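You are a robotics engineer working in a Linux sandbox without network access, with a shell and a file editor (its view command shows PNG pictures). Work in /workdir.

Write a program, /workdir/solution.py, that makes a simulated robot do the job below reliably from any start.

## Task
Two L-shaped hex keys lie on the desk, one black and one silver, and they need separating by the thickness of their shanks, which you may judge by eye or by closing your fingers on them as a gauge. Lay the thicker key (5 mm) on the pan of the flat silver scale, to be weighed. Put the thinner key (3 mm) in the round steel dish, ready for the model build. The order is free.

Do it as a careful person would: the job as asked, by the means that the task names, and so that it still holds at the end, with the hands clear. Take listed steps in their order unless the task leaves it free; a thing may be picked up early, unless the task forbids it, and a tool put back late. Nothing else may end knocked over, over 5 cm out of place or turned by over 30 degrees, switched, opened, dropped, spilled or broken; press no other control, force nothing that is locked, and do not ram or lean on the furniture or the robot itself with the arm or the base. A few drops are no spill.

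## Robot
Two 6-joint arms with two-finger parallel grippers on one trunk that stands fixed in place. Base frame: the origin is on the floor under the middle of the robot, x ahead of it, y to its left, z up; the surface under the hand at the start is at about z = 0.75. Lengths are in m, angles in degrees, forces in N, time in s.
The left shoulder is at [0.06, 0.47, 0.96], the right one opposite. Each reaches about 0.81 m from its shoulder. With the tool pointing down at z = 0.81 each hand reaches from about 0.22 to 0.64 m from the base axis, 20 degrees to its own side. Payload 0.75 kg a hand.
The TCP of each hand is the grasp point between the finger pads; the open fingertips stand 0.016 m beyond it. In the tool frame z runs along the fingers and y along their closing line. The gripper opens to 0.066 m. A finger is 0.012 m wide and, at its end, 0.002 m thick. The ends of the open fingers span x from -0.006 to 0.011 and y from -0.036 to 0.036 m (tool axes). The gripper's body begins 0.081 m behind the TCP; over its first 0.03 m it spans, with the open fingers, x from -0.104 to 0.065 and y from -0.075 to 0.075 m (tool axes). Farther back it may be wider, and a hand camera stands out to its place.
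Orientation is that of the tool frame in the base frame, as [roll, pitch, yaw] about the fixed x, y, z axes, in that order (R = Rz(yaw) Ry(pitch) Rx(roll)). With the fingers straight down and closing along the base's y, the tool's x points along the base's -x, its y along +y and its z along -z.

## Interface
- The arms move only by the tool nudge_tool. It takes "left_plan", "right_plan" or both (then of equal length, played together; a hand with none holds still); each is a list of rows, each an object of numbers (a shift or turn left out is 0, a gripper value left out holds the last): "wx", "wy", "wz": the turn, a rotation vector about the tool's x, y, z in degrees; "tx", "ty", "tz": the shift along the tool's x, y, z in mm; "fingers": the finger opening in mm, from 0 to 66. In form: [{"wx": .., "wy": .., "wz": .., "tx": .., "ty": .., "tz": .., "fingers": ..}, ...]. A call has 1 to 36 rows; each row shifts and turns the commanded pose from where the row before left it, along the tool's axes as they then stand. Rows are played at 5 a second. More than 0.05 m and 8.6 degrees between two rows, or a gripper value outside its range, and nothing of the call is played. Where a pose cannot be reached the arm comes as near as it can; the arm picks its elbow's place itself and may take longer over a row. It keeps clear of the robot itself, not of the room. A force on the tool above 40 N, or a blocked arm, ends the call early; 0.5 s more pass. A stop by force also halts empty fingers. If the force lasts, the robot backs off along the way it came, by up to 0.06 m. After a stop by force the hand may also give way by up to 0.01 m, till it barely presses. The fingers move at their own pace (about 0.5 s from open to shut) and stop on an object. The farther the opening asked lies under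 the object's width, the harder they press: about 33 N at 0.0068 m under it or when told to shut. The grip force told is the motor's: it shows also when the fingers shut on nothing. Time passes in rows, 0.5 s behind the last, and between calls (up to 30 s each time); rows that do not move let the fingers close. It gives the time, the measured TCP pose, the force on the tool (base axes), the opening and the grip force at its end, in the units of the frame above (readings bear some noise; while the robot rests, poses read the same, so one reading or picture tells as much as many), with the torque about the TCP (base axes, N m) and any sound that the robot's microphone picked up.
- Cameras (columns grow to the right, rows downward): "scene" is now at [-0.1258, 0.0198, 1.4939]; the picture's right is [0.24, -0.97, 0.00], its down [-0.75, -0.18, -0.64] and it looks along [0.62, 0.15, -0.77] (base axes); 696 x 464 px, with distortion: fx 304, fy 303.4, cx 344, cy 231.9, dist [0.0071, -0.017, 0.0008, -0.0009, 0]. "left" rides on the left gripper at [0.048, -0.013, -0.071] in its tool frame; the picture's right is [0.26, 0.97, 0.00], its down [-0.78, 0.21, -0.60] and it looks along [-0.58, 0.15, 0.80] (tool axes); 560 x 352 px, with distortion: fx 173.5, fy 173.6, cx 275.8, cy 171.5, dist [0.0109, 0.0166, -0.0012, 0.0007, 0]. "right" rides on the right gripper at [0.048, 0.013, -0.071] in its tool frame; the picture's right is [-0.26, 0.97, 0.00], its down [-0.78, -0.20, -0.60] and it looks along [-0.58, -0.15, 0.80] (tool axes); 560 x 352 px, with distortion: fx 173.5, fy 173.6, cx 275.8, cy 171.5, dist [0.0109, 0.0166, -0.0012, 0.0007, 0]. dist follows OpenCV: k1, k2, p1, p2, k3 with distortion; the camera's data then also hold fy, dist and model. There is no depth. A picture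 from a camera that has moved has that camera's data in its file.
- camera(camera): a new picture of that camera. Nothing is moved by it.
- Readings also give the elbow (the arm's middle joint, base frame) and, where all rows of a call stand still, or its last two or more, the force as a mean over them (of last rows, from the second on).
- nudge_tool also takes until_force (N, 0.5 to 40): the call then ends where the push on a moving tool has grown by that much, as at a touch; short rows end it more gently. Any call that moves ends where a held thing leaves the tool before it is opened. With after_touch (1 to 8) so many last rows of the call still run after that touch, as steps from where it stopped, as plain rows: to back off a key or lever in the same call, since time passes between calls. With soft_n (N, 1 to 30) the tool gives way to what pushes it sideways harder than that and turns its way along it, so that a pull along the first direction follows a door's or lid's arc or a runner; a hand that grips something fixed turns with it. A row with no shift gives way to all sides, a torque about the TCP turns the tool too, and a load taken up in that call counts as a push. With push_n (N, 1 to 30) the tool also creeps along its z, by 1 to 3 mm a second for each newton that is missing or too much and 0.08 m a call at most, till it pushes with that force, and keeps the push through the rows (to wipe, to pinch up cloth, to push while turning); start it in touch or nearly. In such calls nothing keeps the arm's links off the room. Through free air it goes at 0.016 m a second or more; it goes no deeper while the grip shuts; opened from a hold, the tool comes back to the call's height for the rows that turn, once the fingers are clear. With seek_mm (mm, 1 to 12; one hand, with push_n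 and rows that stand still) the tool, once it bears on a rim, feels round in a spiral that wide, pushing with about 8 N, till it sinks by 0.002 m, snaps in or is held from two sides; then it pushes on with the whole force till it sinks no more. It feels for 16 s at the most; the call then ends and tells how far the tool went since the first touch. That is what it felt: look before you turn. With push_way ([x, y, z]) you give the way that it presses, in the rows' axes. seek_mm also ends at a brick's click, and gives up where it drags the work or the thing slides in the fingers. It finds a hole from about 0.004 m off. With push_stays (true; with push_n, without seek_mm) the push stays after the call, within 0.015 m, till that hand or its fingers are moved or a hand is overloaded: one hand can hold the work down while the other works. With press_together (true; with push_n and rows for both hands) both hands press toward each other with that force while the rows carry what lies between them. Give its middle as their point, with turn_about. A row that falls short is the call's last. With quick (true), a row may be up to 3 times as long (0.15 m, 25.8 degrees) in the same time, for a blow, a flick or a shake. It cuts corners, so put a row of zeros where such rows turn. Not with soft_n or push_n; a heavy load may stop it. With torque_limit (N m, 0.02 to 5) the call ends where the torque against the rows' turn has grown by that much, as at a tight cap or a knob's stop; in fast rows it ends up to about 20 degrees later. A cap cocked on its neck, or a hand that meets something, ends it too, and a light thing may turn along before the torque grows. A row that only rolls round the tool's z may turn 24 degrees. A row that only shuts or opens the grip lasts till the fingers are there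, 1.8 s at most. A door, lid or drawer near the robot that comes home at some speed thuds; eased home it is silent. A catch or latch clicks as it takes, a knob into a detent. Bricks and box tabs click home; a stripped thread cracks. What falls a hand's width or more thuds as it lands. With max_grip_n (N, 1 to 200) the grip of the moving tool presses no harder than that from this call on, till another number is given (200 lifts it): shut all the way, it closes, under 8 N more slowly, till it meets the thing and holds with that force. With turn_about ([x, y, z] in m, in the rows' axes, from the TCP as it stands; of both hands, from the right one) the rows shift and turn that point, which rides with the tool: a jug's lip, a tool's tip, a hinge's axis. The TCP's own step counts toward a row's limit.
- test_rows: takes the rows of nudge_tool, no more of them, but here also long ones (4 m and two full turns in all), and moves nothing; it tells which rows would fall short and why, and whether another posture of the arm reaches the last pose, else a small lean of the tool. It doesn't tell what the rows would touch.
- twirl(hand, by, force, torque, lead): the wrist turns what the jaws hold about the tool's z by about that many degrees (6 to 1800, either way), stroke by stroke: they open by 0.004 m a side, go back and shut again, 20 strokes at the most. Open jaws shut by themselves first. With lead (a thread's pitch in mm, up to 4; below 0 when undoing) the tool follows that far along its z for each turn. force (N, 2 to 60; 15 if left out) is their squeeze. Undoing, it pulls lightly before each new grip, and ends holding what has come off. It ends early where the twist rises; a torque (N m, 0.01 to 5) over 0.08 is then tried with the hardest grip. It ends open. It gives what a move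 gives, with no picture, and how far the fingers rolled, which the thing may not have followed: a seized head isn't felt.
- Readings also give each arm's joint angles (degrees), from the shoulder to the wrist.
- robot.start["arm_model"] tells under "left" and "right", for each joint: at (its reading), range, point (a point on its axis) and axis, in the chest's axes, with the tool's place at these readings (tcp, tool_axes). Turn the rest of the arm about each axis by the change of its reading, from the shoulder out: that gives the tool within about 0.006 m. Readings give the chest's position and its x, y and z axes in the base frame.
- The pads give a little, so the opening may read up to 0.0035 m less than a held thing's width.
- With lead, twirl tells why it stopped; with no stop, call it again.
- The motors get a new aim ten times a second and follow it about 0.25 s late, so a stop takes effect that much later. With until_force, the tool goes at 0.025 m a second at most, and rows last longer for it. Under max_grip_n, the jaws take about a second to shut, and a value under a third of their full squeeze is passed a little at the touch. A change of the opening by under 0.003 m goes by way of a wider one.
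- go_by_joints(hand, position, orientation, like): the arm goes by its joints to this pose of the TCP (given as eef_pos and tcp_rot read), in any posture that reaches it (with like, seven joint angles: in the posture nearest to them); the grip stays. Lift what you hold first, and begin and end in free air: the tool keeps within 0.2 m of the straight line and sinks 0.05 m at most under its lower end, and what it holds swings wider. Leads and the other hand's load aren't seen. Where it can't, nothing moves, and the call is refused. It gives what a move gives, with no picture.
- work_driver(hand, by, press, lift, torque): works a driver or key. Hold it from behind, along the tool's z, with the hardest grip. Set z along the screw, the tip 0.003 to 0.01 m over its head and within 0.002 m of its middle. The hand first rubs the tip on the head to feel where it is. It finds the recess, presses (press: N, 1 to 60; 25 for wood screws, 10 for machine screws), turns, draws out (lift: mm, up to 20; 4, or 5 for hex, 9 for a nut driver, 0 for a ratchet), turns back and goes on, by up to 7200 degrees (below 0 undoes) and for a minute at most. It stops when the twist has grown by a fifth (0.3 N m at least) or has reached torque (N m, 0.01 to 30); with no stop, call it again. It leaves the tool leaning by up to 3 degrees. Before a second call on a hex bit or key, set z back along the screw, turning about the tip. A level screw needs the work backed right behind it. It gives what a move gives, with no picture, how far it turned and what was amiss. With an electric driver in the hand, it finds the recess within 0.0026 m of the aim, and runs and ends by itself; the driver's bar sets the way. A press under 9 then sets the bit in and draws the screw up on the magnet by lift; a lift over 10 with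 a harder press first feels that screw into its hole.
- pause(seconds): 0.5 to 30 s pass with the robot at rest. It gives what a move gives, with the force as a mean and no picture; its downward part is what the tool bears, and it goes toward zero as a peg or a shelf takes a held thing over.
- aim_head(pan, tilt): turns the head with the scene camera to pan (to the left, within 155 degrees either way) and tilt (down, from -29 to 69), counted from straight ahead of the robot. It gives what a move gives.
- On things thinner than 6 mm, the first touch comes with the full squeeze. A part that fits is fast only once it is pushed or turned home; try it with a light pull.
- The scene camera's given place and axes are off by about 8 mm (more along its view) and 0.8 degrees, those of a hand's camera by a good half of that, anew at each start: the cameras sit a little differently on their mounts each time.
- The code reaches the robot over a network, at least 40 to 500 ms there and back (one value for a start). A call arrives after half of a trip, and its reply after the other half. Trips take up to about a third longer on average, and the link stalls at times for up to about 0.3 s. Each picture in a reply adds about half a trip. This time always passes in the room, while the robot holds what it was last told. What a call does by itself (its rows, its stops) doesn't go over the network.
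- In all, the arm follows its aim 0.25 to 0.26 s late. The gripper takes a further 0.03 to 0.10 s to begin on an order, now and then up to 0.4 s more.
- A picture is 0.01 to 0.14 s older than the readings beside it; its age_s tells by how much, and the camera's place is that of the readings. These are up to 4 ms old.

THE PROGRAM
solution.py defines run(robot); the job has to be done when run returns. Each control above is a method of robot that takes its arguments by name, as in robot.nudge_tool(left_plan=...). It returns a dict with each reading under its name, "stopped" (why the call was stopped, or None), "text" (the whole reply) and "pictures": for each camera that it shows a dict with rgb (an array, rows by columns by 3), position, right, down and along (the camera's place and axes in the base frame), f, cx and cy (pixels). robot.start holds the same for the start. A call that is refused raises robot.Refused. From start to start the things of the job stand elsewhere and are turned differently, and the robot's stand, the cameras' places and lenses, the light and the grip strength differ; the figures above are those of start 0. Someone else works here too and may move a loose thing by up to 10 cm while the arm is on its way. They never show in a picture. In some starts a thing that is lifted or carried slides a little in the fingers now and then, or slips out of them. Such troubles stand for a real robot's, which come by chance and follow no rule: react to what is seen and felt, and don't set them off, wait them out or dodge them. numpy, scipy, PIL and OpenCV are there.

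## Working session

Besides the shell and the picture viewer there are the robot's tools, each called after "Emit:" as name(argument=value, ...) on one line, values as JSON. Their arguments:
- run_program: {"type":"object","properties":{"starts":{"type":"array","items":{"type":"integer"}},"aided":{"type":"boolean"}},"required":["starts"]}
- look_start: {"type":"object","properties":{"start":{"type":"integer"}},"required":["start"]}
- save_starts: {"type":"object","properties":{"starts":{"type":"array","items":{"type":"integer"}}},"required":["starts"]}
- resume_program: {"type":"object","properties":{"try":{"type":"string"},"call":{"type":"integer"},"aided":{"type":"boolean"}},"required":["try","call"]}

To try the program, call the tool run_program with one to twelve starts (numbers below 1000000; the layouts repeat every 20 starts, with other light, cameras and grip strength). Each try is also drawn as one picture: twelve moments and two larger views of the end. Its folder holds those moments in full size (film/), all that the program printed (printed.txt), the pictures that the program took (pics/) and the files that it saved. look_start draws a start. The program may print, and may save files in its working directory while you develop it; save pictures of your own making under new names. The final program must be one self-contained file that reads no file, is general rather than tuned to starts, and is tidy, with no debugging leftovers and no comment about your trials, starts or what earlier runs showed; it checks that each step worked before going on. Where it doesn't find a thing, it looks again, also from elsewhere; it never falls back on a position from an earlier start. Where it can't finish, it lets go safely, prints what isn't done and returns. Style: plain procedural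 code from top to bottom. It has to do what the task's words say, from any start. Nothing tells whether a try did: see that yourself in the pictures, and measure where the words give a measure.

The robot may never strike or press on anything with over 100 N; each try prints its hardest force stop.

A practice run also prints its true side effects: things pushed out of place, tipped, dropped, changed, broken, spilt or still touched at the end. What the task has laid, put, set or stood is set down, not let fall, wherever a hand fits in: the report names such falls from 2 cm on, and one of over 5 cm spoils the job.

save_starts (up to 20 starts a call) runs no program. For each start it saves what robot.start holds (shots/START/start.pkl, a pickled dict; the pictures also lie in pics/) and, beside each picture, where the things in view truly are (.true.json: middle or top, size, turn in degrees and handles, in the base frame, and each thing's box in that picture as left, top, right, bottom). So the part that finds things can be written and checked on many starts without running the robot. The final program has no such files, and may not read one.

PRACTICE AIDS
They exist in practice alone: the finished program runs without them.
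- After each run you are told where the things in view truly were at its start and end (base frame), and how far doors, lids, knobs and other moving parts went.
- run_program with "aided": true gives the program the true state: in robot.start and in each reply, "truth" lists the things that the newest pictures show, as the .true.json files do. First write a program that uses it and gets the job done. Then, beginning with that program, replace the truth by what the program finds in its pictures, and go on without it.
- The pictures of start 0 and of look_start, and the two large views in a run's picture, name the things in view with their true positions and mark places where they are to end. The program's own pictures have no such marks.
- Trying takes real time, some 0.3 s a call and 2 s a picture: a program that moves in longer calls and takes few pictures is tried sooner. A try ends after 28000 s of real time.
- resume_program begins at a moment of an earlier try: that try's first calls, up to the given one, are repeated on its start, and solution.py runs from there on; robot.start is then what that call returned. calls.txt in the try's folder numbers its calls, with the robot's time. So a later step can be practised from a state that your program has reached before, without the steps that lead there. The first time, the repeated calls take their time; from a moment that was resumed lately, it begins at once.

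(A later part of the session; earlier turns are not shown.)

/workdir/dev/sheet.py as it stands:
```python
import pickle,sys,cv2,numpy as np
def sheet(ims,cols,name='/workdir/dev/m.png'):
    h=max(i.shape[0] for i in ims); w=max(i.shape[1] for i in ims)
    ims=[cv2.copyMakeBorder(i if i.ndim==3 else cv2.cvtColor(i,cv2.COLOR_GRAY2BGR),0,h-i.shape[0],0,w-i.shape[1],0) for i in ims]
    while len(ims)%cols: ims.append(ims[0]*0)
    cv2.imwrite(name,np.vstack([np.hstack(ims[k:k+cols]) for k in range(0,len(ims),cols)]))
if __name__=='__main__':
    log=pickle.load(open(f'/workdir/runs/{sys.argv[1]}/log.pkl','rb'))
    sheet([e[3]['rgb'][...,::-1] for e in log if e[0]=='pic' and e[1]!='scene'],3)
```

```bash
cd /workdir/dev; cat build.sh; cat part1.py; cat part2.py
```

```text
#!/bin/bash
cd /workdir/dev; cat part1.py part2.py part3.py > sol.py
if [ "$1" = final ]; then cp sol.py ../solution.py; else cat sol.py debug.py $1 > ../solution.py; fi
python3 -m py_compile ../solution.py && rm -rf ../__pycache__
"""Sort two hex keys by the thickness of their shanks: thick one on the scale, thin one in the dish."""
import itertools

import cv2
import numpy as np
from scipy.spatial.transform import Rotation

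# The things (m).
DESK = 0.75
THICKNESS = {"thick": 0.005, "thin": 0.003}
LENGTH = {"thick": 0.090, "thin": 0.061}        # shank, from its free end to the bend
LEG = 0.35                                      # short leg, as a share of the shank
SCALE_TOP = DESK + 0.018
SCALE_HALF = (0.11, 0.085)
PAN_OFFSET = 0.018                              # from the scale's middle, away from its display
DISH_RIM = DESK + 0.021
DISH_FLOOR = DESK + 0.004
DISH_RADIUS = 0.051
PLACE = {"thick": "scale", "thin": "dish"}
SEEN_AT = {"thick": DESK + 0.002, "thin": DESK + 0.002, "scale": SCALE_TOP, "dish": DISH_RIM}
SURE = {"thick": 0.55, "thin": 0.5, "scale": 0.2, "dish": 0.25}     # fit from which a thing counts as seen
WORK_AREA = (np.array([0.44, 0.0]), np.array([0.26, 0.55]))         # middle and half size

# The robot (m, degrees; finger openings in mm).
SHOULDER = {"left": np.array([0.06, 0.47, 0.96]), "right": np.array([0.06, -0.47, 0.96])}
TIP = 0.016                                     # from the TCP to the fingertips
PINCH = np.array([0.0027, 0, TIP])              # between the fingertips, in the tool frame
HAND_LENGTH = 0.216                             # from the wrist to the fingertips
DOWN = np.diag([-1.0, 1.0, -1.0])
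WIDE, NARROW, SHUT = 66, 22, 0
EMPTY = 0.0012                                  # an opening under this holds nothing
GAUGE = 0.0038                                  # an opening over this holds the thick key
CARRY = DESK + 0.048
HEAD_VIEWS = ((0, 55), (-15, 48), (15, 60))
SEARCH_SPOTS = ((0.33, 0.1), (0.33, 0.32), (0.48, 0.12), (0.5, 0.32))


# ---------------------------------------------------------------- geometry

def wrap(angle):
    return (angle + 180.0) % 360.0 - 180.0


def unit(angle):
    return np.array([np.cos(np.radians(angle)), np.sin(np.radians(angle))])


def distance(a, b):
    return float(np.hypot(a[0] - b[0], a[1] - b[1]))


def bearing(hand, point):
    """Direction from the hand's shoulder to a point."""
    return np.degrees(np.arctan2(point[1] - SHOULDER[hand][1], point[0] - SHOULDER[hand][0]))


# A pose is [x, y, z, heading, lean x, lean y]: the place between the fingertips, the way that the
# side without the camera faces, and the degrees by which the fingers point off straight down.

def pose_axes(pose):
    lean = Rotation.from_rotvec([pose[5], -pose[4], 0], degrees=True)
    return (lean * Rotation.from_euler("z", pose[3], degrees=True)).as_matrix() @ DOWN


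def raised(pose, by):
    return pose + [0, 0, by, 0, 0, 0]


def tool_pose(reading, hand):
    axes = Rotation.from_euler("xyz", reading[hand + "_tcp_rot"], degrees=True).as_matrix()
    return np.array(reading[hand + "_eef_pos"]), axes


def measured(state, hand):
    tcp, axes = tool_pose(state["reading"], hand)
    tip = tcp + axes @ PINCH
    lean = np.degrees(axes[:2, 2]) / np.sinc(np.arccos(min(-axes[2, 2], 1)) / np.pi)
    level = Rotation.from_rotvec([-lean[1], lean[0], 0], degrees=True).apply(-axes[:, 0])
    outward = bearing(hand, tip)
    return np.array([*tip, outward + wrap(np.degrees(np.arctan2(level[1], level[0])) - outward), *lean])


def opening(state, hand):
    return state["reading"][hand + "_gripper_width"]


# ---------------------------------------------------------------- pictures

def project(view, points):
    """Pixels (column, row) of points in the base frame."""
    ray = points - view["position"]
    depth = np.maximum(ray @ view["along"], 1e-3)
    x, y = ray @ view["right"] / depth, ray @ view["down"] / depth
    k1, k2, p1, p2, k3 = view["dist"]
    r2 = np.minimum(x * x + y * y, 5.0)
    gain = 1 + r2 * (k1 + r2 * (k2 + r2 * k3))
    column = view["cx"] + view["f"] * (x * gain + 2 * p1 * x * y + p2 * (r2 + 2 * x * x))
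    row = view["cy"] + view["fy"] * (y * gain + p1 * (r2 + 2 * y * y) + 2 * p2 * x * y)
    return np.clip(np.stack([column, row], -1), -5000, 5000).astype(np.float32)


def sample(image, pixels):
    """Values of an image at a table of (column, row); zero outside it."""
    parts = [cv2.remap(image, pixels[i:i + 30000].astype(np.float32), None, cv2.INTER_LINEAR)
             for i in range(0, len(pixels), 30000)]
    return np.concatenate(parts)


def brightness(view):
    return np.log(view["rgb"].astype(np.float32).mean(2) + 25)


def finger_edges(width, backs):
    """Front and inner edge of each finger at these distances behind its tip (tool frame)."""
    backs = np.asarray(backs)[:, None]
    for side in (-1, 1):
        front = [0.0073, side * (width / 2 + 0.0024), TIP] + backs * [0.2, side * 0.45, -1]
        inner = [-0.002, side * width / 2, TIP] + backs * [-0.42, side * 0.13, -1]
        yield side, front, inner


def mount_error(view, tcp, axes, width):
    """How far a hand camera sits from its given place (tool frame), from the open fingers' outline."""
    points, outward = [], []
    for side, front, inner in finger_edges(width, np.linspace(0, 0.018, 10)):
        end = [[x, side * width / 2, TIP] for x in np.linspace(-0.001, 0.006, 5)]
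        points += [*front[1:], *inner[1:], *end]
        outward += [[1, 0.3 * side, 0]] * 9 + [[-0.3, -side, 0]] * 9 + [[0, -side, 0]] * 5
    points, outward = np.array(points), np.array(outward) * 0.0007
    light = cv2.GaussianBlur(brightness(view), (0, 0), 0.8)
    best = np.zeros(3)
    for step, count in ((0.0012, 10), (0.0003, 5)):
        shifts = best + step * np.array(list(itertools.product(range(-count, count + 1), repeat=3)))
        outside, inside = (sample(light, project(view, tcp + (points + way - shifts[:, None]) @ axes.T))
                           for way in (outward, -outward))
        contrast = np.tanh((outside - inside) / 0.8).mean(1)
        best = shifts[np.argmax(contrast - 100 * (shifts ** 2).sum(1))]
    return best, contrast.max()


def past_fingers(view, tcp, axes, width):
    """Mask of the pixels that the fingers leave free."""
    free = np.ones(view["rgb"].shape[:2], np.uint8)
    for side, front, inner in finger_edges(width, [0, 0.025, 0.05]):
        flank = [[0.014, side * (width / 2 + y), z] for y, z in ((0.026, -0.025), (0.042, -0.04))]
        root = [[x, side * (width / 2 + y), -0.065] for x, y in ((0.02, 0.045), (-0.04, 0.01))]
        outline = project(view, tcp + np.vstack([front[:2], flank, root, inner[::-1]]) @ axes.T)
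        cv2.fillPoly(free, [outline.astype(np.int32)], 0)
    return cv2.erode(free, np.ones((5, 5), np.uint8))


def top_view(view, centre, half, step, height):
    """The picture as seen from above on a level plane: columns run along x, rows along y."""
    xs, ys = (np.arange(c - h, c + h, step) for c, h in zip(centre, half))
    x, y = np.meshgrid(xs, ys)
    pixels = project(view, np.stack([x, y, np.full_like(x, height)], -1))
    light = cv2.remap(brightness(view), pixels, None, cv2.INTER_CUBIC, borderMode=cv2.BORDER_REPLICATE)
    seen = cv2.remap(view["free"], pixels, None, cv2.INTER_NEAREST)
    return light, cv2.erode(seen, np.ones((3, 3), np.uint8)).astype(np.float32), np.array([xs[0], ys[0]])


def slopes(light, spread):
    """Steepness at each pixel, and its direction as cosine and sine of twice the angle."""
    gx, gy = (cv2.Scharr(light, cv2.CV_32F, *d) / 32 for d in ((1, 0), (0, 1)))
    c, s, total = (cv2.GaussianBlur(a, (0, 0), spread) for a in (gx * gx - gy * gy, 2 * gx * gy, gx * gx + gy * gy))
    return np.hypot(gx, gy), c / (total + 1e-9), s / (total + 1e-9)


def line_field(light, seen, step):
    """Marks thin lines, darker or brighter than the ground on both sides."""
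    light = cv2.GaussianBlur(light, (0, 0), 0.0008 / step)
    disc = cv2.getStructuringElement(cv2.MORPH_ELLIPSE, (int(0.006 / step) * 2 + 1,) * 2)
    ground = cv2.morphologyEx(light, cv2.MORPH_CLOSE, disc)
    seen = seen * (ground > np.percentile(light[seen > 0], 75) - 1.1)
    bright = light - cv2.medianBlur((light * 40).astype(np.uint8), int(0.008 / step) * 2 + 1) / np.float32(40)
    bright = np.minimum(bright, cv2.morphologyEx(light, cv2.MORPH_TOPHAT, disc))
    depth = np.maximum(np.maximum(ground - light, bright) - 0.015, 0)
    strength = depth / (0.05 + 0.3 * cv2.dilate(depth, disc) + 0.7 * depth) * seen
    strength = cv2.GaussianBlur(strength, (0, 0), 0.0007 / step)
    _, c, s = slopes(light, 0.002 / step)
    return np.dstack([strength * c, strength * s, strength, seen])


def edge_field(light, seen, step):
    """Marks sharp edges."""
    steep, c, s = slopes(cv2.GaussianBlur(light, (0, 0), 0.6), 1.0)
    steep = steep * seen
    strength = steep / (6.0 * step + cv2.dilate(steep, np.ones((3, 3), np.uint8)))
    strength = cv2.GaussianBlur(strength * steep / (steep + 6.0 * step), (0, 0), 0.8)
    return np.dstack([strength * c, strength * s, strength, seen])


# A shape is a table of points: x, y, direction across its outline there, weight.
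# Points of negative weight lie where the ground has to be plain.

def key_shape(kind, side):
    """From the middle of the shank: x toward the bend, the short leg toward y * side."""
    shank = [(x, 0, 90, 0.6 / 14) for x in np.linspace(-0.47, 0.41, 14)]
    leg = [(0.5, y, 0, 0.4 / 5) for y in np.linspace(0.11, LEG - 0.03, 5)]
    ends = [(x, y, 0, -0.07) for x, y in ((-0.59, 0), (-0.67, 0), (0.64, 0), (0.72, 0), (0.5, -0.14),
                                          (0.5, -0.22), (0.5, LEG + 0.09), (0.5, LEG + 0.17))]
    flanks = [(x, y, 0, -0.05) for x in (-0.4, -0.2, 0, 0.2) for y in (-0.16, 0.16)]
    return np.array(shank + leg + ends + flanks) * [LENGTH[kind], LENGTH[kind] * side, 1, 1]


def dish_shape():
    rim = [(*DISH_RADIUS * unit(a), a, 1 / 40) for a in range(0, 360, 9)]
    around = [(*1.22 * DISH_RADIUS * unit(a), 0, -0.4 / 20) for a in range(0, 360, 18)]
    return np.array(rim + around)


def scale_shape():
    """From the middle of the scale: x away from its display."""
    a, b = SCALE_HALF
    ends = [(s * a, y, 0, 0.2 / 9) for s in (-1, 1) for y in np.linspace(0.015 - b, b - 0.015, 9)]
    sides = [(x, s * b, 90, 0.22 / 11) for s in (-1, 1) for x in np.linspace(0.015 - a, a - 0.015, 11)]
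    corners = [(p * (a - 0.005), q * (b - 0.005), 45 * p * q, 0.02) for p in (-1, 1) for q in (-1, 1)]
    button = [(*(np.array([-0.086, -0.055]) + 0.009 * unit(t)), t, 0.01) for t in range(0, 360, 45)]
    pan = [(x, y, 0, -0.03) for x in (-0.04, 0, 0.04, 0.08) for y in (-0.055, 0, 0.055)]
    return np.array(ends + sides + corners + button + pan)


def rate(field, corner, step, shape, poses, least_seen):
    """How well the shape fits at each pose (x, y, yaw, size)."""
    x, y, across, weight = shape.T.astype(np.float32)
    px, py, yaw, size = poses.T.astype(np.float32)[:, :, None]
    c, s = size * np.cos(np.radians(yaw)), size * np.sin(np.radians(yaw))
    found = sample(field, (np.stack([px + c * x - s * y, py + s * x + c * y], -1) - corner.astype(np.float32)) / step)
    on, twice = weight > 0, np.radians(2 * (yaw + across))
    fit = (found[..., 0] * np.cos(twice) + found[..., 1] * np.sin(twice))[:, on] @ weight[on]
    clutter = found[:, ~on, 2] @ weight[~on]
    seen = found[:, on, 3] @ weight[on]
    return (fit + clutter) / np.maximum(0.25 + 0.75 * seen, least_seen)


def match(field, corner, step, shape, anchors, least_seen, bias):
    """Best fits of a shape, as (score, pose): tried with an anchor point on each marked pixel, then refined."""
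    def score(poses):
        return rate(field, corner, step, shape, poses, least_seen) + bias(poses)

    marked = np.hypot(field[..., 0], field[..., 1])
    rows, columns = np.nonzero((marked > 0.2) & (marked > 0.85 * cv2.dilate(marked, np.ones((3, 3), np.uint8))))
    if len(rows) == 0:
        return []
    stride = 1 + len(rows) // 6000
    rows, columns = rows[::stride], columns[::stride]
    smooth = cv2.GaussianBlur(field, (0, 0), 0.004 / step)[rows, columns]
    across = np.degrees(np.arctan2(smooth[:, 1], smooth[:, 0])) / 2
    poses = []
    for (x, y, direction, _), turn in itertools.product(shape[anchors], (-3, 0, 3, 177, 180, 183)):
        yaw = across - direction + turn
        place = corner + step * np.c_[columns, rows] - x * unit(yaw).T - y * unit(yaw + 90).T
        poses.append(np.c_[place, yaw, np.ones(len(yaw))])
    poses = np.vstack(poses)
    scores = score(poses)
    moves = np.array(list(itertools.product((0, -1, 1), repeat=4))) * [step, step, 1.5, 0.025]
    fits = []
    for _ in range(8):
        pose = poses[np.argmax(scores)]
        scores[(np.hypot(*(poses[:, :2] - pose[:2]).T) < 0.008) & (abs(wrap(poses[:, 2] - pose[2])) < 20)] = -9
        for reach in (2, 1, 1, 1, 0.5, 0.5, 0.25, 0.25):
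            tries = pose + reach * moves
            tries[:, 3] = np.clip(tries[:, 3], 0.88, 1.12)
            pose = tries[np.argmax(score(tries))]
        fits.append((float(score(pose[None])[0]), pose))
    return fits


def find(view, kinds, centre, half, height, expected=None):
    """Things of these kinds on a level plane within `half` of `centre`, the surest first.

    With `expected`, a thing that is partly hidden will do, and one near that pose is preferred."""
    def bias(poses):
        cost = 5 * (poses[:, 3] - 1) ** 2
        if expected is not None:
            cost += 0.1 * np.tanh(np.hypot(*(poses[:, :2] - expected["at"]).T) / 0.04)
            if expected["kind"] != "dish":
                cost += 0.1 * np.tanh(abs(wrap(poses[:, 2] - expected["yaw"])) / 40)
        return 0.05 * (expected is not None) - cost

    keys = kinds[0] in THICKNESS
    step = (0.001 if keys else 0.0015) * (1.5 if view["far"] else 1)
    margin = 0.12 if kinds[0] == "scale" else 0.06
    light, seen, corner = top_view(view, centre, np.add(half, margin) * np.ones(2), step, height)
    if seen.sum() < 500:
        return []
    field = (line_field if keys else edge_field)(light, seen, step)
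    least_seen = 0.85 if expected is None else 0.6
    things = []
    for kind in kinds:
        if keys:
            shapes = [(key_shape(kind, side), side, [3, 10]) for side in (1, -1)]
        else:
            shapes = [(dish_shape(), 1, [0]) if kind == "dish" else (scale_shape(), 1, [4, 13, 22, 26, 33, 37])]
        for shape, side, anchors in shapes:
            for score, pose in match(field, corner, step, shape, anchors, least_seen, bias):
                if np.all(abs(pose[:2] - centre) < half):
                    things.append({"kind": kind, "score": score, "at": pose[:2], "yaw": wrap(pose[2]),
                                   "size": pose[3], "side": side, "height": height})
    apart = []
    for thing in sorted(things, key=lambda t: -t["score"]):
        if all(distance(thing["at"], other["at"]) > 0.035 for other in apart):
            apart.append(thing)
    return apart
```

```bash
cd /workdir/dev; cat part3.py; cat debug.py; cat show.py; ls /workdir /workdir/runs
```

```text
def head_picture(robot, state, pan, tilt):
    state["reading"] = robot.aim_head(pan=pan, tilt=tilt)
    view = robot.camera(camera="scene")["pictures"]["scene"]
    return dict(view, far=True, free=np.ones(view["rgb"].shape[:2], np.uint8))


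def hand_picture(robot, state, hand):
    """A picture whose camera place is set right against the hand's own fingers."""
    view = robot.camera(camera=hand)["pictures"][hand]
    tcp, axes = tool_pose(state["reading"], hand)
    width = opening(state, hand)
    if width > 0.05:
        state["mount"][hand] = max(state["mount"][hand], mount_error(view, tcp, axes, width), key=lambda m: m[1])
    view = dict(view, far=False, position=view["position"] + axes @ state["mount"][hand][0])
    return dict(view, free=past_fingers(view, tcp, axes, width))


def spot(view, thing, half=0.14):
    """The thing as this picture shows it, at or near where it was, or None."""
    kinds = tuple(THICKNESS) if thing["kind"] in THICKNESS else (thing["kind"],)
    for found in find(view, kinds, thing["at"], half, thing["height"], thing):
        if found["kind"] == thing["kind"] and found["score"] > SURE[thing["kind"]]:
            return found
    return None


# ---------------------------------------------------------------- moving

def rows_to(start, goal, step, turn):
    change = goal - start
    angle = abs(change[3]) + np.hypot(*change[4:])
    count = int(max(np.linalg.norm(change[:3]) / step, angle / turn)) + 1
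    frames = [(p[:3] - pose_axes(p) @ PINCH, pose_axes(p)) for p in np.linspace(start, goal, count + 1)]
    rows = []
    for (tcp, axes), (next_tcp, next_axes) in zip(frames, frames[1:]):
        shift = axes.T @ (next_tcp - tcp) * 1000
        twist = Rotation.from_matrix(axes.T @ next_axes).as_rotvec(degrees=True)
        rows.append(dict(zip(("tx", "ty", "tz", "wx", "wy", "wz"), map(float, (*shift, *twist)))))
    return rows


def command(robot, state, hand, goal, fingers=None, step=0.03, rest=1):
    """Moves the commanded pose to the goal. False if the move was cut short."""
    rows = rows_to(state["aim"][hand], goal, step, 7.5) + [{} for _ in range(rest)]
    if fingers is not None:
        rows[0]["fingers"] = fingers
    for first in range(0, len(rows), 36):
        state["reading"] = robot.nudge_tool(**{hand + "_plan": rows[first:first + 36]})
        if state["reading"]["stopped"]:
            break
    off = measured(state, hand) - goal
    arrived = not state["reading"]["stopped"] and np.linalg.norm(off[:3]) < 0.045 and np.linalg.norm(off[3:]) < 8
    state["aim"][hand] = goal.copy() if arrived else measured(state, hand)
    return arrived


def go(robot, state, hand, pose, fingers=None, within=0.012, step=0.03):
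    """Brings the fingertips to a pose, making up for what the soft joints stay behind."""
    arrived = command(robot, state, hand, pose, fingers, step)
    for _ in range(4):
        miss = np.r_[(pose - measured(state, hand))[:3], 0, 0, 0]
        if not arrived or np.linalg.norm(miss) < within:
            break
        arrived = command(robot, state, hand, state["aim"][hand] + miss)
    return arrived


def touch_down(robot, state, hand, surface):
    """Sinks in small steps till the hand stops following. Gives how far over the surface that was."""
    heights = [measured(state, hand)[2]]
    while heights[-1] > surface - 0.02 and len(heights) < 25:
        if not command(robot, state, hand, raised(state["aim"][hand], -0.003), rest=0):
            break
        heights.append(measured(state, hand)[2])
        pressing = heights[-1] - state["aim"][hand][2] > 0.008
        if pressing and len(heights) > 3 and heights[-3] - heights[-1] < 0.002:
            break
    return heights[-1] - surface


def rise(robot, state, hand, height):
    pose = measured(state, hand)
    if pose[2] < height - 0.015:
        inward = -0.15 * (height - pose[2]) * unit(bearing(hand, pose))
        go(robot, state, hand, pose + [*inward, height - pose[2], 0, 0, 0], within=0.02)


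def park(robot, state, hand):
    """Takes the empty hand up and aside, out of the head camera's view of the work."""
    pose = np.array([0.3, 0.9 * SHOULDER[hand][1], 0.98, 0, 0, 0])
    if np.linalg.norm(measured(state, hand)[:3] - pose[:3]) > 0.04:
        rise(robot, state, hand, DESK + 0.13)
        go(robot, state, hand, pose, WIDE, within=0.03, step=0.04)


# ---------------------------------------------------------------- choosing poses

def strain(hand, poses):
    """Grows as the arm has to stretch out or wind up its wrist; over 20 the pose is of no use."""
    poses = np.atleast_2d(poses)
    tilt = np.radians(np.hypot(poses[:, 4], poses[:, 5]))
    fingers = np.c_[np.radians(poses[:, 4:]) * np.sinc(tilt / np.pi)[:, None], -np.cos(tilt)]
    span = np.linalg.norm(poses[:, :3] - HAND_LENGTH * fingers - SHOULDER[hand], axis=1)
    winding = abs(poses[:, 3] - bearing(hand, poses.T))
    return (np.maximum(span - 0.56, 0) / 0.018) ** 2 + 30 * (span > 0.592) + (winding / 200) ** 2 + 30 * (winding > 150)


def easiest(hand, poses, costs):
    """The best of these poses and its cost, or no pose if the arm cannot work in any."""
    costs = costs + np.maximum(strain(hand, poses), strain(hand, raised(poses, 0.04)))
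    best = np.argmin(costs)
    return (poses[best] if costs[best] < 20 else None), costs[best]


def leaning(heading, pitch, roll):
    """Lean in the base frame from a pitch along the heading and a roll to its left."""
    return (pitch * unit(heading) + roll * unit(heading + 90)).T


def grip_pose(hand, key):
    """Fingers across the shank near the key's centre of mass, as upright as the reach allows."""
    flip, pitch, roll = np.array(list(itertools.product((0, 180), range(-24, 25, 3), range(-14, 15, 2)))).T
    at = key["at"] + 0.08 * LENGTH[key["kind"]] * unit(key["yaw"])
    heading = bearing(hand, at) + wrap(key["yaw"] + flip - bearing(hand, at))
    poses = np.c_[np.tile([*at, key["height"] - 0.002], (len(flip), 1)), heading, leaning(heading, pitch, roll)]
    return easiest(hand, poses, (pitch / 12) ** 2 + (roll / 5) ** 2)


def target(place):
    """Where on a place the middle of the key belongs, and how far toward the arm it may lie instead."""
    if place["kind"] == "scale":
        return np.array([*(place["at"] + PAN_OFFSET * unit(place["yaw"])), SCALE_TOP]), 0.025
    return np.array([*place["at"], DISH_FLOOR if place["kind"] == "dish" else DESK]), 0.0


def lay_pose(hand, key, grip, place):
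    """Lays the shank level on the place; for reach, the hand may roll about it with the short leg up."""
    middle, slack = target(place)
    outward = bearing(hand, middle)
    forward = np.sign(unit(grip[3]) @ unit(key["yaw"]))
    leg_side = forward * key["side"]
    options = itertools.product(range(-150, 151, 10), (-4, 0, 4), range(0, 25, 2), (0, 0.5 * slack, slack))
    turn, pitch, roll, nearer = np.array(list(options)).T
    heading = outward + turn
    along, across = 0.08 * LENGTH[key["kind"]] * forward, -0.4 * LEG * LENGTH[key["kind"]] * leg_side
    at = middle[:2] - np.outer(nearer, unit(outward)) + (along * unit(heading) + across * unit(heading + 90)).T
    held_pitch, held_roll = grip[4:] @ unit(grip[3]), grip[4:] @ unit(grip[3] + 90)
    full_roll = held_roll + leg_side * roll
    poses = np.c_[at, np.full(len(turn), middle[2]), heading, leaning(heading, held_pitch + pitch, full_roll)]
    costs = (pitch / 4) ** 2 + (roll / 14) ** 2 + (nearer / 0.018) ** 2 + ((heading - grip[3]) / 150) ** 2
    return easiest(hand, poses, costs + 30 * (abs(full_roll) > 24))


def look_pose(hand, thing, away):
    """The hand points at the thing from this far away."""
    outward = bearing(hand, thing["at"])
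    lean = np.arange(0, 41, 2.0)
    back = np.outer(away * np.sin(np.radians(lean)), unit(outward))
    poses = np.c_[thing["at"] - back, thing["height"] + away * np.cos(np.radians(lean)),
                  np.full(len(lean), outward), np.outer(lean, unit(outward))]
    return poses[np.argmin(strain(hand, poses) + (lean / 20) ** 2)]


def effort(hand, key, place):
    grip, cost = grip_pose(hand, key)
    return 100 + cost if grip is None else cost + lay_pose(hand, key, grip, place)[1]


def nearest_hand(thing):
    return min(SHOULDER, key=lambda hand: distance(SHOULDER[hand], thing["at"]))


# ---------------------------------------------------------------- looking

def look_at(robot, state, hand, thing, distances):
    """The thing as this hand's camera sees it, tried from one distance after another, or None."""
    park(robot, state, "left" if hand == "right" else "right")
    rise(robot, state, hand, DESK + 0.09)
    for away in distances:
        go(robot, state, hand, look_pose(hand, thing, away), WIDE, within=0.03, step=0.04)
        found = spot(hand_picture(robot, state, hand), thing)
        if found:
            return found
    return None


def sightings(robot, state, kind):
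    """Yields what may be the thing: first from the head in several directions, then from the hands."""
    kinds = tuple(THICKNESS) if kind in THICKNESS else (kind,)

    def likely(view, centre, half):
        things = find(view, kinds, centre, half, SEEN_AT[kind])
        return [t for t in things if t["kind"] == kind and t["score"] > 0.7 * SURE[kind]]

    for hand in SHOULDER:
        park(robot, state, hand)
    doubtful = []
    for pan, tilt in HEAD_VIEWS:
        things = likely(head_picture(robot, state, pan, tilt), *WORK_AREA)
        yield from (t for t in things[:2] if t["score"] > 1.1 * SURE[kind])
        doubtful += things
    yield from sorted(doubtful, key=lambda t: -t["score"])[:5]
    for hand, (x, y) in itertools.product(SHOULDER, SEARCH_SPOTS):
        area = {"at": np.array([x, y * np.sign(SHOULDER[hand][1])]), "height": DESK}
        park(robot, state, "left" if hand == "right" else "right")
        go(robot, state, hand, look_pose(hand, area, 0.22), WIDE, within=0.03, step=0.04)
        yield from likely(hand_picture(robot, state, hand), area["at"], 0.2)[:1]


def locate(robot, state, kind, hand_for):
    """Finds a thing and confirms it from close by. Gives it with the hand that saw it, or None, None."""
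    checked = []
    for guess in sightings(robot, state, kind):
        if all(distance(guess["at"], other["at"]) > 0.03 for other in checked):
            checked.append(guess)
            hand = hand_for(guess)
            thing = look_at(robot, state, hand, guess, (0.2, 0.15) if kind == "scale" else (0.13, 0.21))
            if thing:
                return thing, hand
    return None, None


def free_spot(robot, state, hand):
    """A bare patch of the desk between the arms, well within the reach of this hand."""
    for each in SHOULDER:
        park(robot, state, each)
    step = 0.003
    light, seen, corner = top_view(head_picture(robot, state, *HEAD_VIEWS[0]), *WORK_AREA, step, DESK)
    steep = slopes(cv2.GaussianBlur(light, (0, 0), 1.0), 1.0)[0]
    bare = (steep < 0.025) & (light > np.percentile(light, 75) - 0.45) & (seen > 0)
    room = cv2.distanceTransform(bare.astype(np.uint8), cv2.DIST_L2, 5) * step
    rows, columns = np.nonzero(room > 0.065)
    if len(rows) == 0:
        return None
    spots = corner + step * np.c_[columns, rows]
    reach = np.max([np.hypot(*(spots - SHOULDER[each][:2]).T) + 0.01 * (each == hand) for each in SHOULDER], axis=0)
    return {"kind": "desk", "at": spots[np.argmin(reach)]}


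# ---------------------------------------------------------------- handling

def holds(state, hand):
    return opening(state, hand) > EMPTY


def line_up(robot, state, hand, key):
    """Brings the open fingers just over the shank, by eye. Gives the key and the grip pose, or None, None."""
    height = 0.05
    for _ in range(8):
        grip = grip_pose(hand, key)[0]
        if grip is None:
            break
        low = height < 0.03
        go(robot, state, hand, raised(grip, height), NARROW if low else WIDE, within=0.003 if low else 0.006)
        found = spot(hand_picture(robot, state, hand), key)
        if found is None:
            break
        moved = distance(found["at"], key["at"]) > 0.02 or abs(wrap(found["yaw"] - key["yaw"])) > 15
        key, here = found, measured(state, hand)
        grip = np.r_[key["at"] + 0.08 * LENGTH[key["kind"]] * unit(key["yaw"]), grip[2:]]
        miss = (grip - here)[:2]
        askew = abs(wrap(2 * (key["yaw"] - here[3]))) / 2
        if low and abs(miss @ unit(here[3] + 90)) < 0.004 and abs(miss @ unit(here[3])) < 0.007 and askew < 6:
            return key, np.r_[grip[:3], state["aim"][hand][3:]]
        if low:
            go(robot, state, hand, raised(here, 0.03), within=0.015)
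        height = 0.05 if moved else 0.018
    return None, None


def pick_up(robot, state, hand, key, grip):
    """Shuts the fingers on the shank, gauges it, and lifts it if it is as thick as it looked."""
    if touch_down(robot, state, hand, grip[2]) < 0.014:
        command(robot, state, hand, raised(state["aim"][hand], -0.001), 9, rest=2)
        command(robot, state, hand, raised(state["aim"][hand], -0.001), SHUT, rest=4)
        felt = "thick" if opening(state, hand) > GAUGE else "thin"
        if holds(state, hand) and opening(state, hand) < 0.008 and felt == key["kind"]:
            print(f"The fingers gauge {1000 * opening(state, hand):.1f} mm: the {felt} key.")
            go(robot, state, hand, np.r_[grip[:2], max(CARRY, grip[2] + 0.03), grip[3:]], within=0.008, step=0.015)
            return holds(state, hand)
    print(f"No good grip on the {key['kind']} key.")
    command(robot, state, hand, state["aim"][hand], 12, rest=2)
    return False


def carry(robot, state, hand, pose):
    """Takes the key low over the desk to above a pose: first the turn, then the way in short stretches."""
    start = np.r_[measured(state, hand)[:2], CARRY, state["aim"][hand][3:]]
    turned, goal = np.r_[start[:3], pose[3], start[4:]], np.r_[pose[:2], max(CARRY, pose[2] + 0.036), pose[3:]]
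    stations = [turned] + list(np.linspace(turned, goal, int(distance(start, goal) / 0.1) + 2)[1:])
    for station in stations:
        go(robot, state, hand, raised(station, 0.004), within=0.012, step=0.02)
        if not holds(state, hand):
            return False
    return True


def set_down(robot, state, hand, pose):
    """Lowers the key till it rests, opens a little and backs away along the fingers."""
    go(robot, state, hand, raised(pose, 0.02), within=0.004)
    if not holds(state, hand) or touch_down(robot, state, hand, pose[2]) > 0.016 and holds(state, hand):
        return False
    axes = pose_axes(pose)
    lower_finger_stays = np.r_[0.004 * axes[:, 1] * np.clip(axes[2, 1] * 6, -1, 1), 0, 0, 0]
    command(robot, state, hand, state["aim"][hand] + lower_finger_stays, 12, rest=3)
    go(robot, state, hand, np.r_[measured(state, hand)[:3] - 0.04 * axes[:, 2], pose[3:]], within=0.02, step=0.012)
    return True


def lay(robot, state, hand, key, grip, place):
    """Carries the key to the place, checks from above that the place is still there, and sets it down."""
    for _ in range(4):
        pose = lay_pose(hand, key, grip, place)[0]
        if pose is None or not carry(robot, state, hand, pose):
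            return False
        found = place
        if place["kind"] == "dish":
            found = spot(hand_picture(robot, state, hand), place)
        if place["kind"] == "scale" or found is None:
            found = place
        shift = found["at"] - place["at"]
        place.update(found)
        if np.hypot(*shift) < 0.015:
            return set_down(robot, state, hand, pose + [*shift, 0, 0, 0, 0])
    return False


def lies_on(robot, state, hand, key, place):
    """Looks whether the key lies where it was to go."""
    middle = target(place)[0]
    for away in (0.09, 0.14):
        rise(robot, state, hand, DESK + 0.07)
        go(robot, state, hand, look_pose(hand, {"at": middle[:2], "height": middle[2]}, away), WIDE, within=0.03)
        view = hand_picture(robot, state, hand)
        for found in find(view, (key["kind"],), middle[:2], 0.05, middle[2] + 0.002)[:1]:
            if found["score"] > 0.7 * SURE[key["kind"]]:
                return True
    return False


def deliver(robot, state, kind):
    """One go at taking a key to its place. True if it lies there afterwards."""
    rough = next(sightings(robot, state, PLACE[kind]), None)
    guess = next(sightings(robot, state, kind), None)
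    if rough is None or guess is None:
        return False
    hand = min(SHOULDER, key=lambda h: effort(h, guess, rough))
    place = look_at(robot, state, hand, rough, (0.2, 0.15) if kind == "thick" else (0.13, 0.21))
    key = look_at(robot, state, hand, guess, (0.13, 0.21))
    if place is None or key is None:
        return False
    key, grip = line_up(robot, state, hand, key)
    if key is None or not pick_up(robot, state, hand, key, grip):
        return False
    if lay(robot, state, hand, key, grip, place):
        return lies_on(robot, state, hand, key, place) or True
    if holds(state, hand) and carry(robot, state, hand, grip):
        set_down(robot, state, hand, grip)
    return False


def run(robot):
    state = {"reading": robot.start, "mount": {hand: (np.zeros(3), 0.3) for hand in SHOULDER}}
    state["aim"] = {hand: measured(state, hand) for hand in SHOULDER}
    for kind in THICKNESS:
        done = any(deliver(robot, state, kind) for _ in range(3))
        print(f"The {kind} key is {'' if done else 'not '}laid {'on' if kind == 'thick' else 'in'} the {PLACE[kind]}.")
    for hand in SHOULDER:
        park(robot, state, hand)


# ---- development wrapper
import pickle as _pk, copy as _cp
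_LOG = []
def _wrap(name):
    f = globals()[name]
    def g(*a, **k):
        st = next((x for x in a if isinstance(x, dict) and "aim" in x), None)
        args = [_cp.deepcopy(x) for x in a if x is not st and isinstance(x, (str, int, float, tuple, np.ndarray, dict, type(None))) and not (isinstance(x, dict) and "rgb" in x)]
        _LOG.append(("in", name, args))
        out = f(*a, **k)
        snap = None
        if st:
            r = st["reading"]
            snap = dict(t=r["time_s"], stopped=r["stopped"], truth=r.get("truth"), aim=_cp.deepcopy(st["aim"]), mount=_cp.deepcopy(st["mount"]), meas={h: measured(st, h) for h in SHOULDER},
                        reading={k2: v for k2, v in r.items() if k2 not in ("pictures", "truth")})
        _LOG.append(("out", name, args, _cp.deepcopy(out), snap))
        return out
    globals()[name] = g
for _n in "command touch_down head_picture hand_picture find line_up pick_up carry set_down lay lies_on deliver look_at park free_spot recheck".split():
    if _n in globals(): _wrap(_n)
_run = run
def run(robot):
    try:
        _run(robot)
    finally:
        _pk.dump(_LOG, open("log.pkl", "wb"))
import pickle,sys,numpy as np,cv2
from sheet import sheet
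np.set_printoptions(precision=1,suppress=True,linewidth=200)
def th(t): return f"{t['kind']} {t['score']:.2f} ({t['at'][0]*1000:.0f},{t['at'][1]*1000:.0f}) {t['yaw']:.0f} s{t['size']:.2f}"
def show(run,verbose):
    log=pickle.load(open(f'/workdir/runs/{run}/log.pkl','rb')); ims=[]; stack=[]; zs=[]
    K=np.array([1000,1000,1000,1,1,1])
    for e in log:
        if e[0]=='in':
            stack.append(e[1])
            if e[1]=='touch_down': zs=[]
            continue
        stack.pop(); _,name,args,out,s=e
        if name=='command':
            h=args[0]; F=s['reading'][h+'_wrist_force']
            if 'touch_down' in stack: zs.append(f"{s['meas'][h][2]*1000:.1f}/{(s['meas'][h][2]-s['aim'][h][2])*1000:.0f}")
            if (verbose>1 and 'touch_down' not in stack) or s['stopped'] or not out: print(f"   {stack[-1] if stack else ''} {s['t']} {h} meas {s['meas'][h]*K} off {(s['meas'][h]-args[1])[:3]*1000} w {s['reading'][h+'_gripper_width']*1000:.1f} F{np.linalg.norm(F):.0f} {s['stopped'] or ''}")
        elif name=='touch_down': print(f'  touch {out*1000:.1f}:',' '.join(zs[-7:] if verbose<2 else zs),'F',s['reading'][args[0]+'_wrist_force'],'lean',s['meas'][args[0]][4:])
        elif name in('head_picture','hand_picture'): ims.append(cv2.resize(out['rgb'][...,::-1],(420,264),interpolation=cv2.INTER_AREA)); last=s; who=args[0] if name=='hand_picture' else None
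        elif name=='find':
            if verbose: print(f"  pic{len(ims)-1} {stack[-1] if stack else ''}",'head' if not who else f"{who} {last['meas'][who][:4]*K[:4]}",'|',' ; '.join(th(t) for t in out[:2]))
        elif name in('pick_up','lay','lies_on','deliver'): print(name,args[0],bool(out) if not isinstance(out,str) else out,f"t={s['t']}",f"w={s['reading'][args[0]+'_gripper_width']*1000:.1f}" if name!='deliver' else '')
    return ims
if __name__=='__main__':
    ims=show(sys.argv[1],int(sys.argv[2]) if len(sys.argv)>2 else 1)
    if len(sys.argv)>3: ims=[ims[int(i)] for i in sys.argv[3].split(',')]
    sheet(ims,4)
/workdir:
dev
pics
runs
shots
solution.py
start0

/workdir/runs:
002_start0
003_start0
003_start1
003_start10
003_start5
004_start13
004_start16
004_start18
004_start2
004_start3
004_start4
004_start6
004_start7
004_start8
004_start9
005_start5
```

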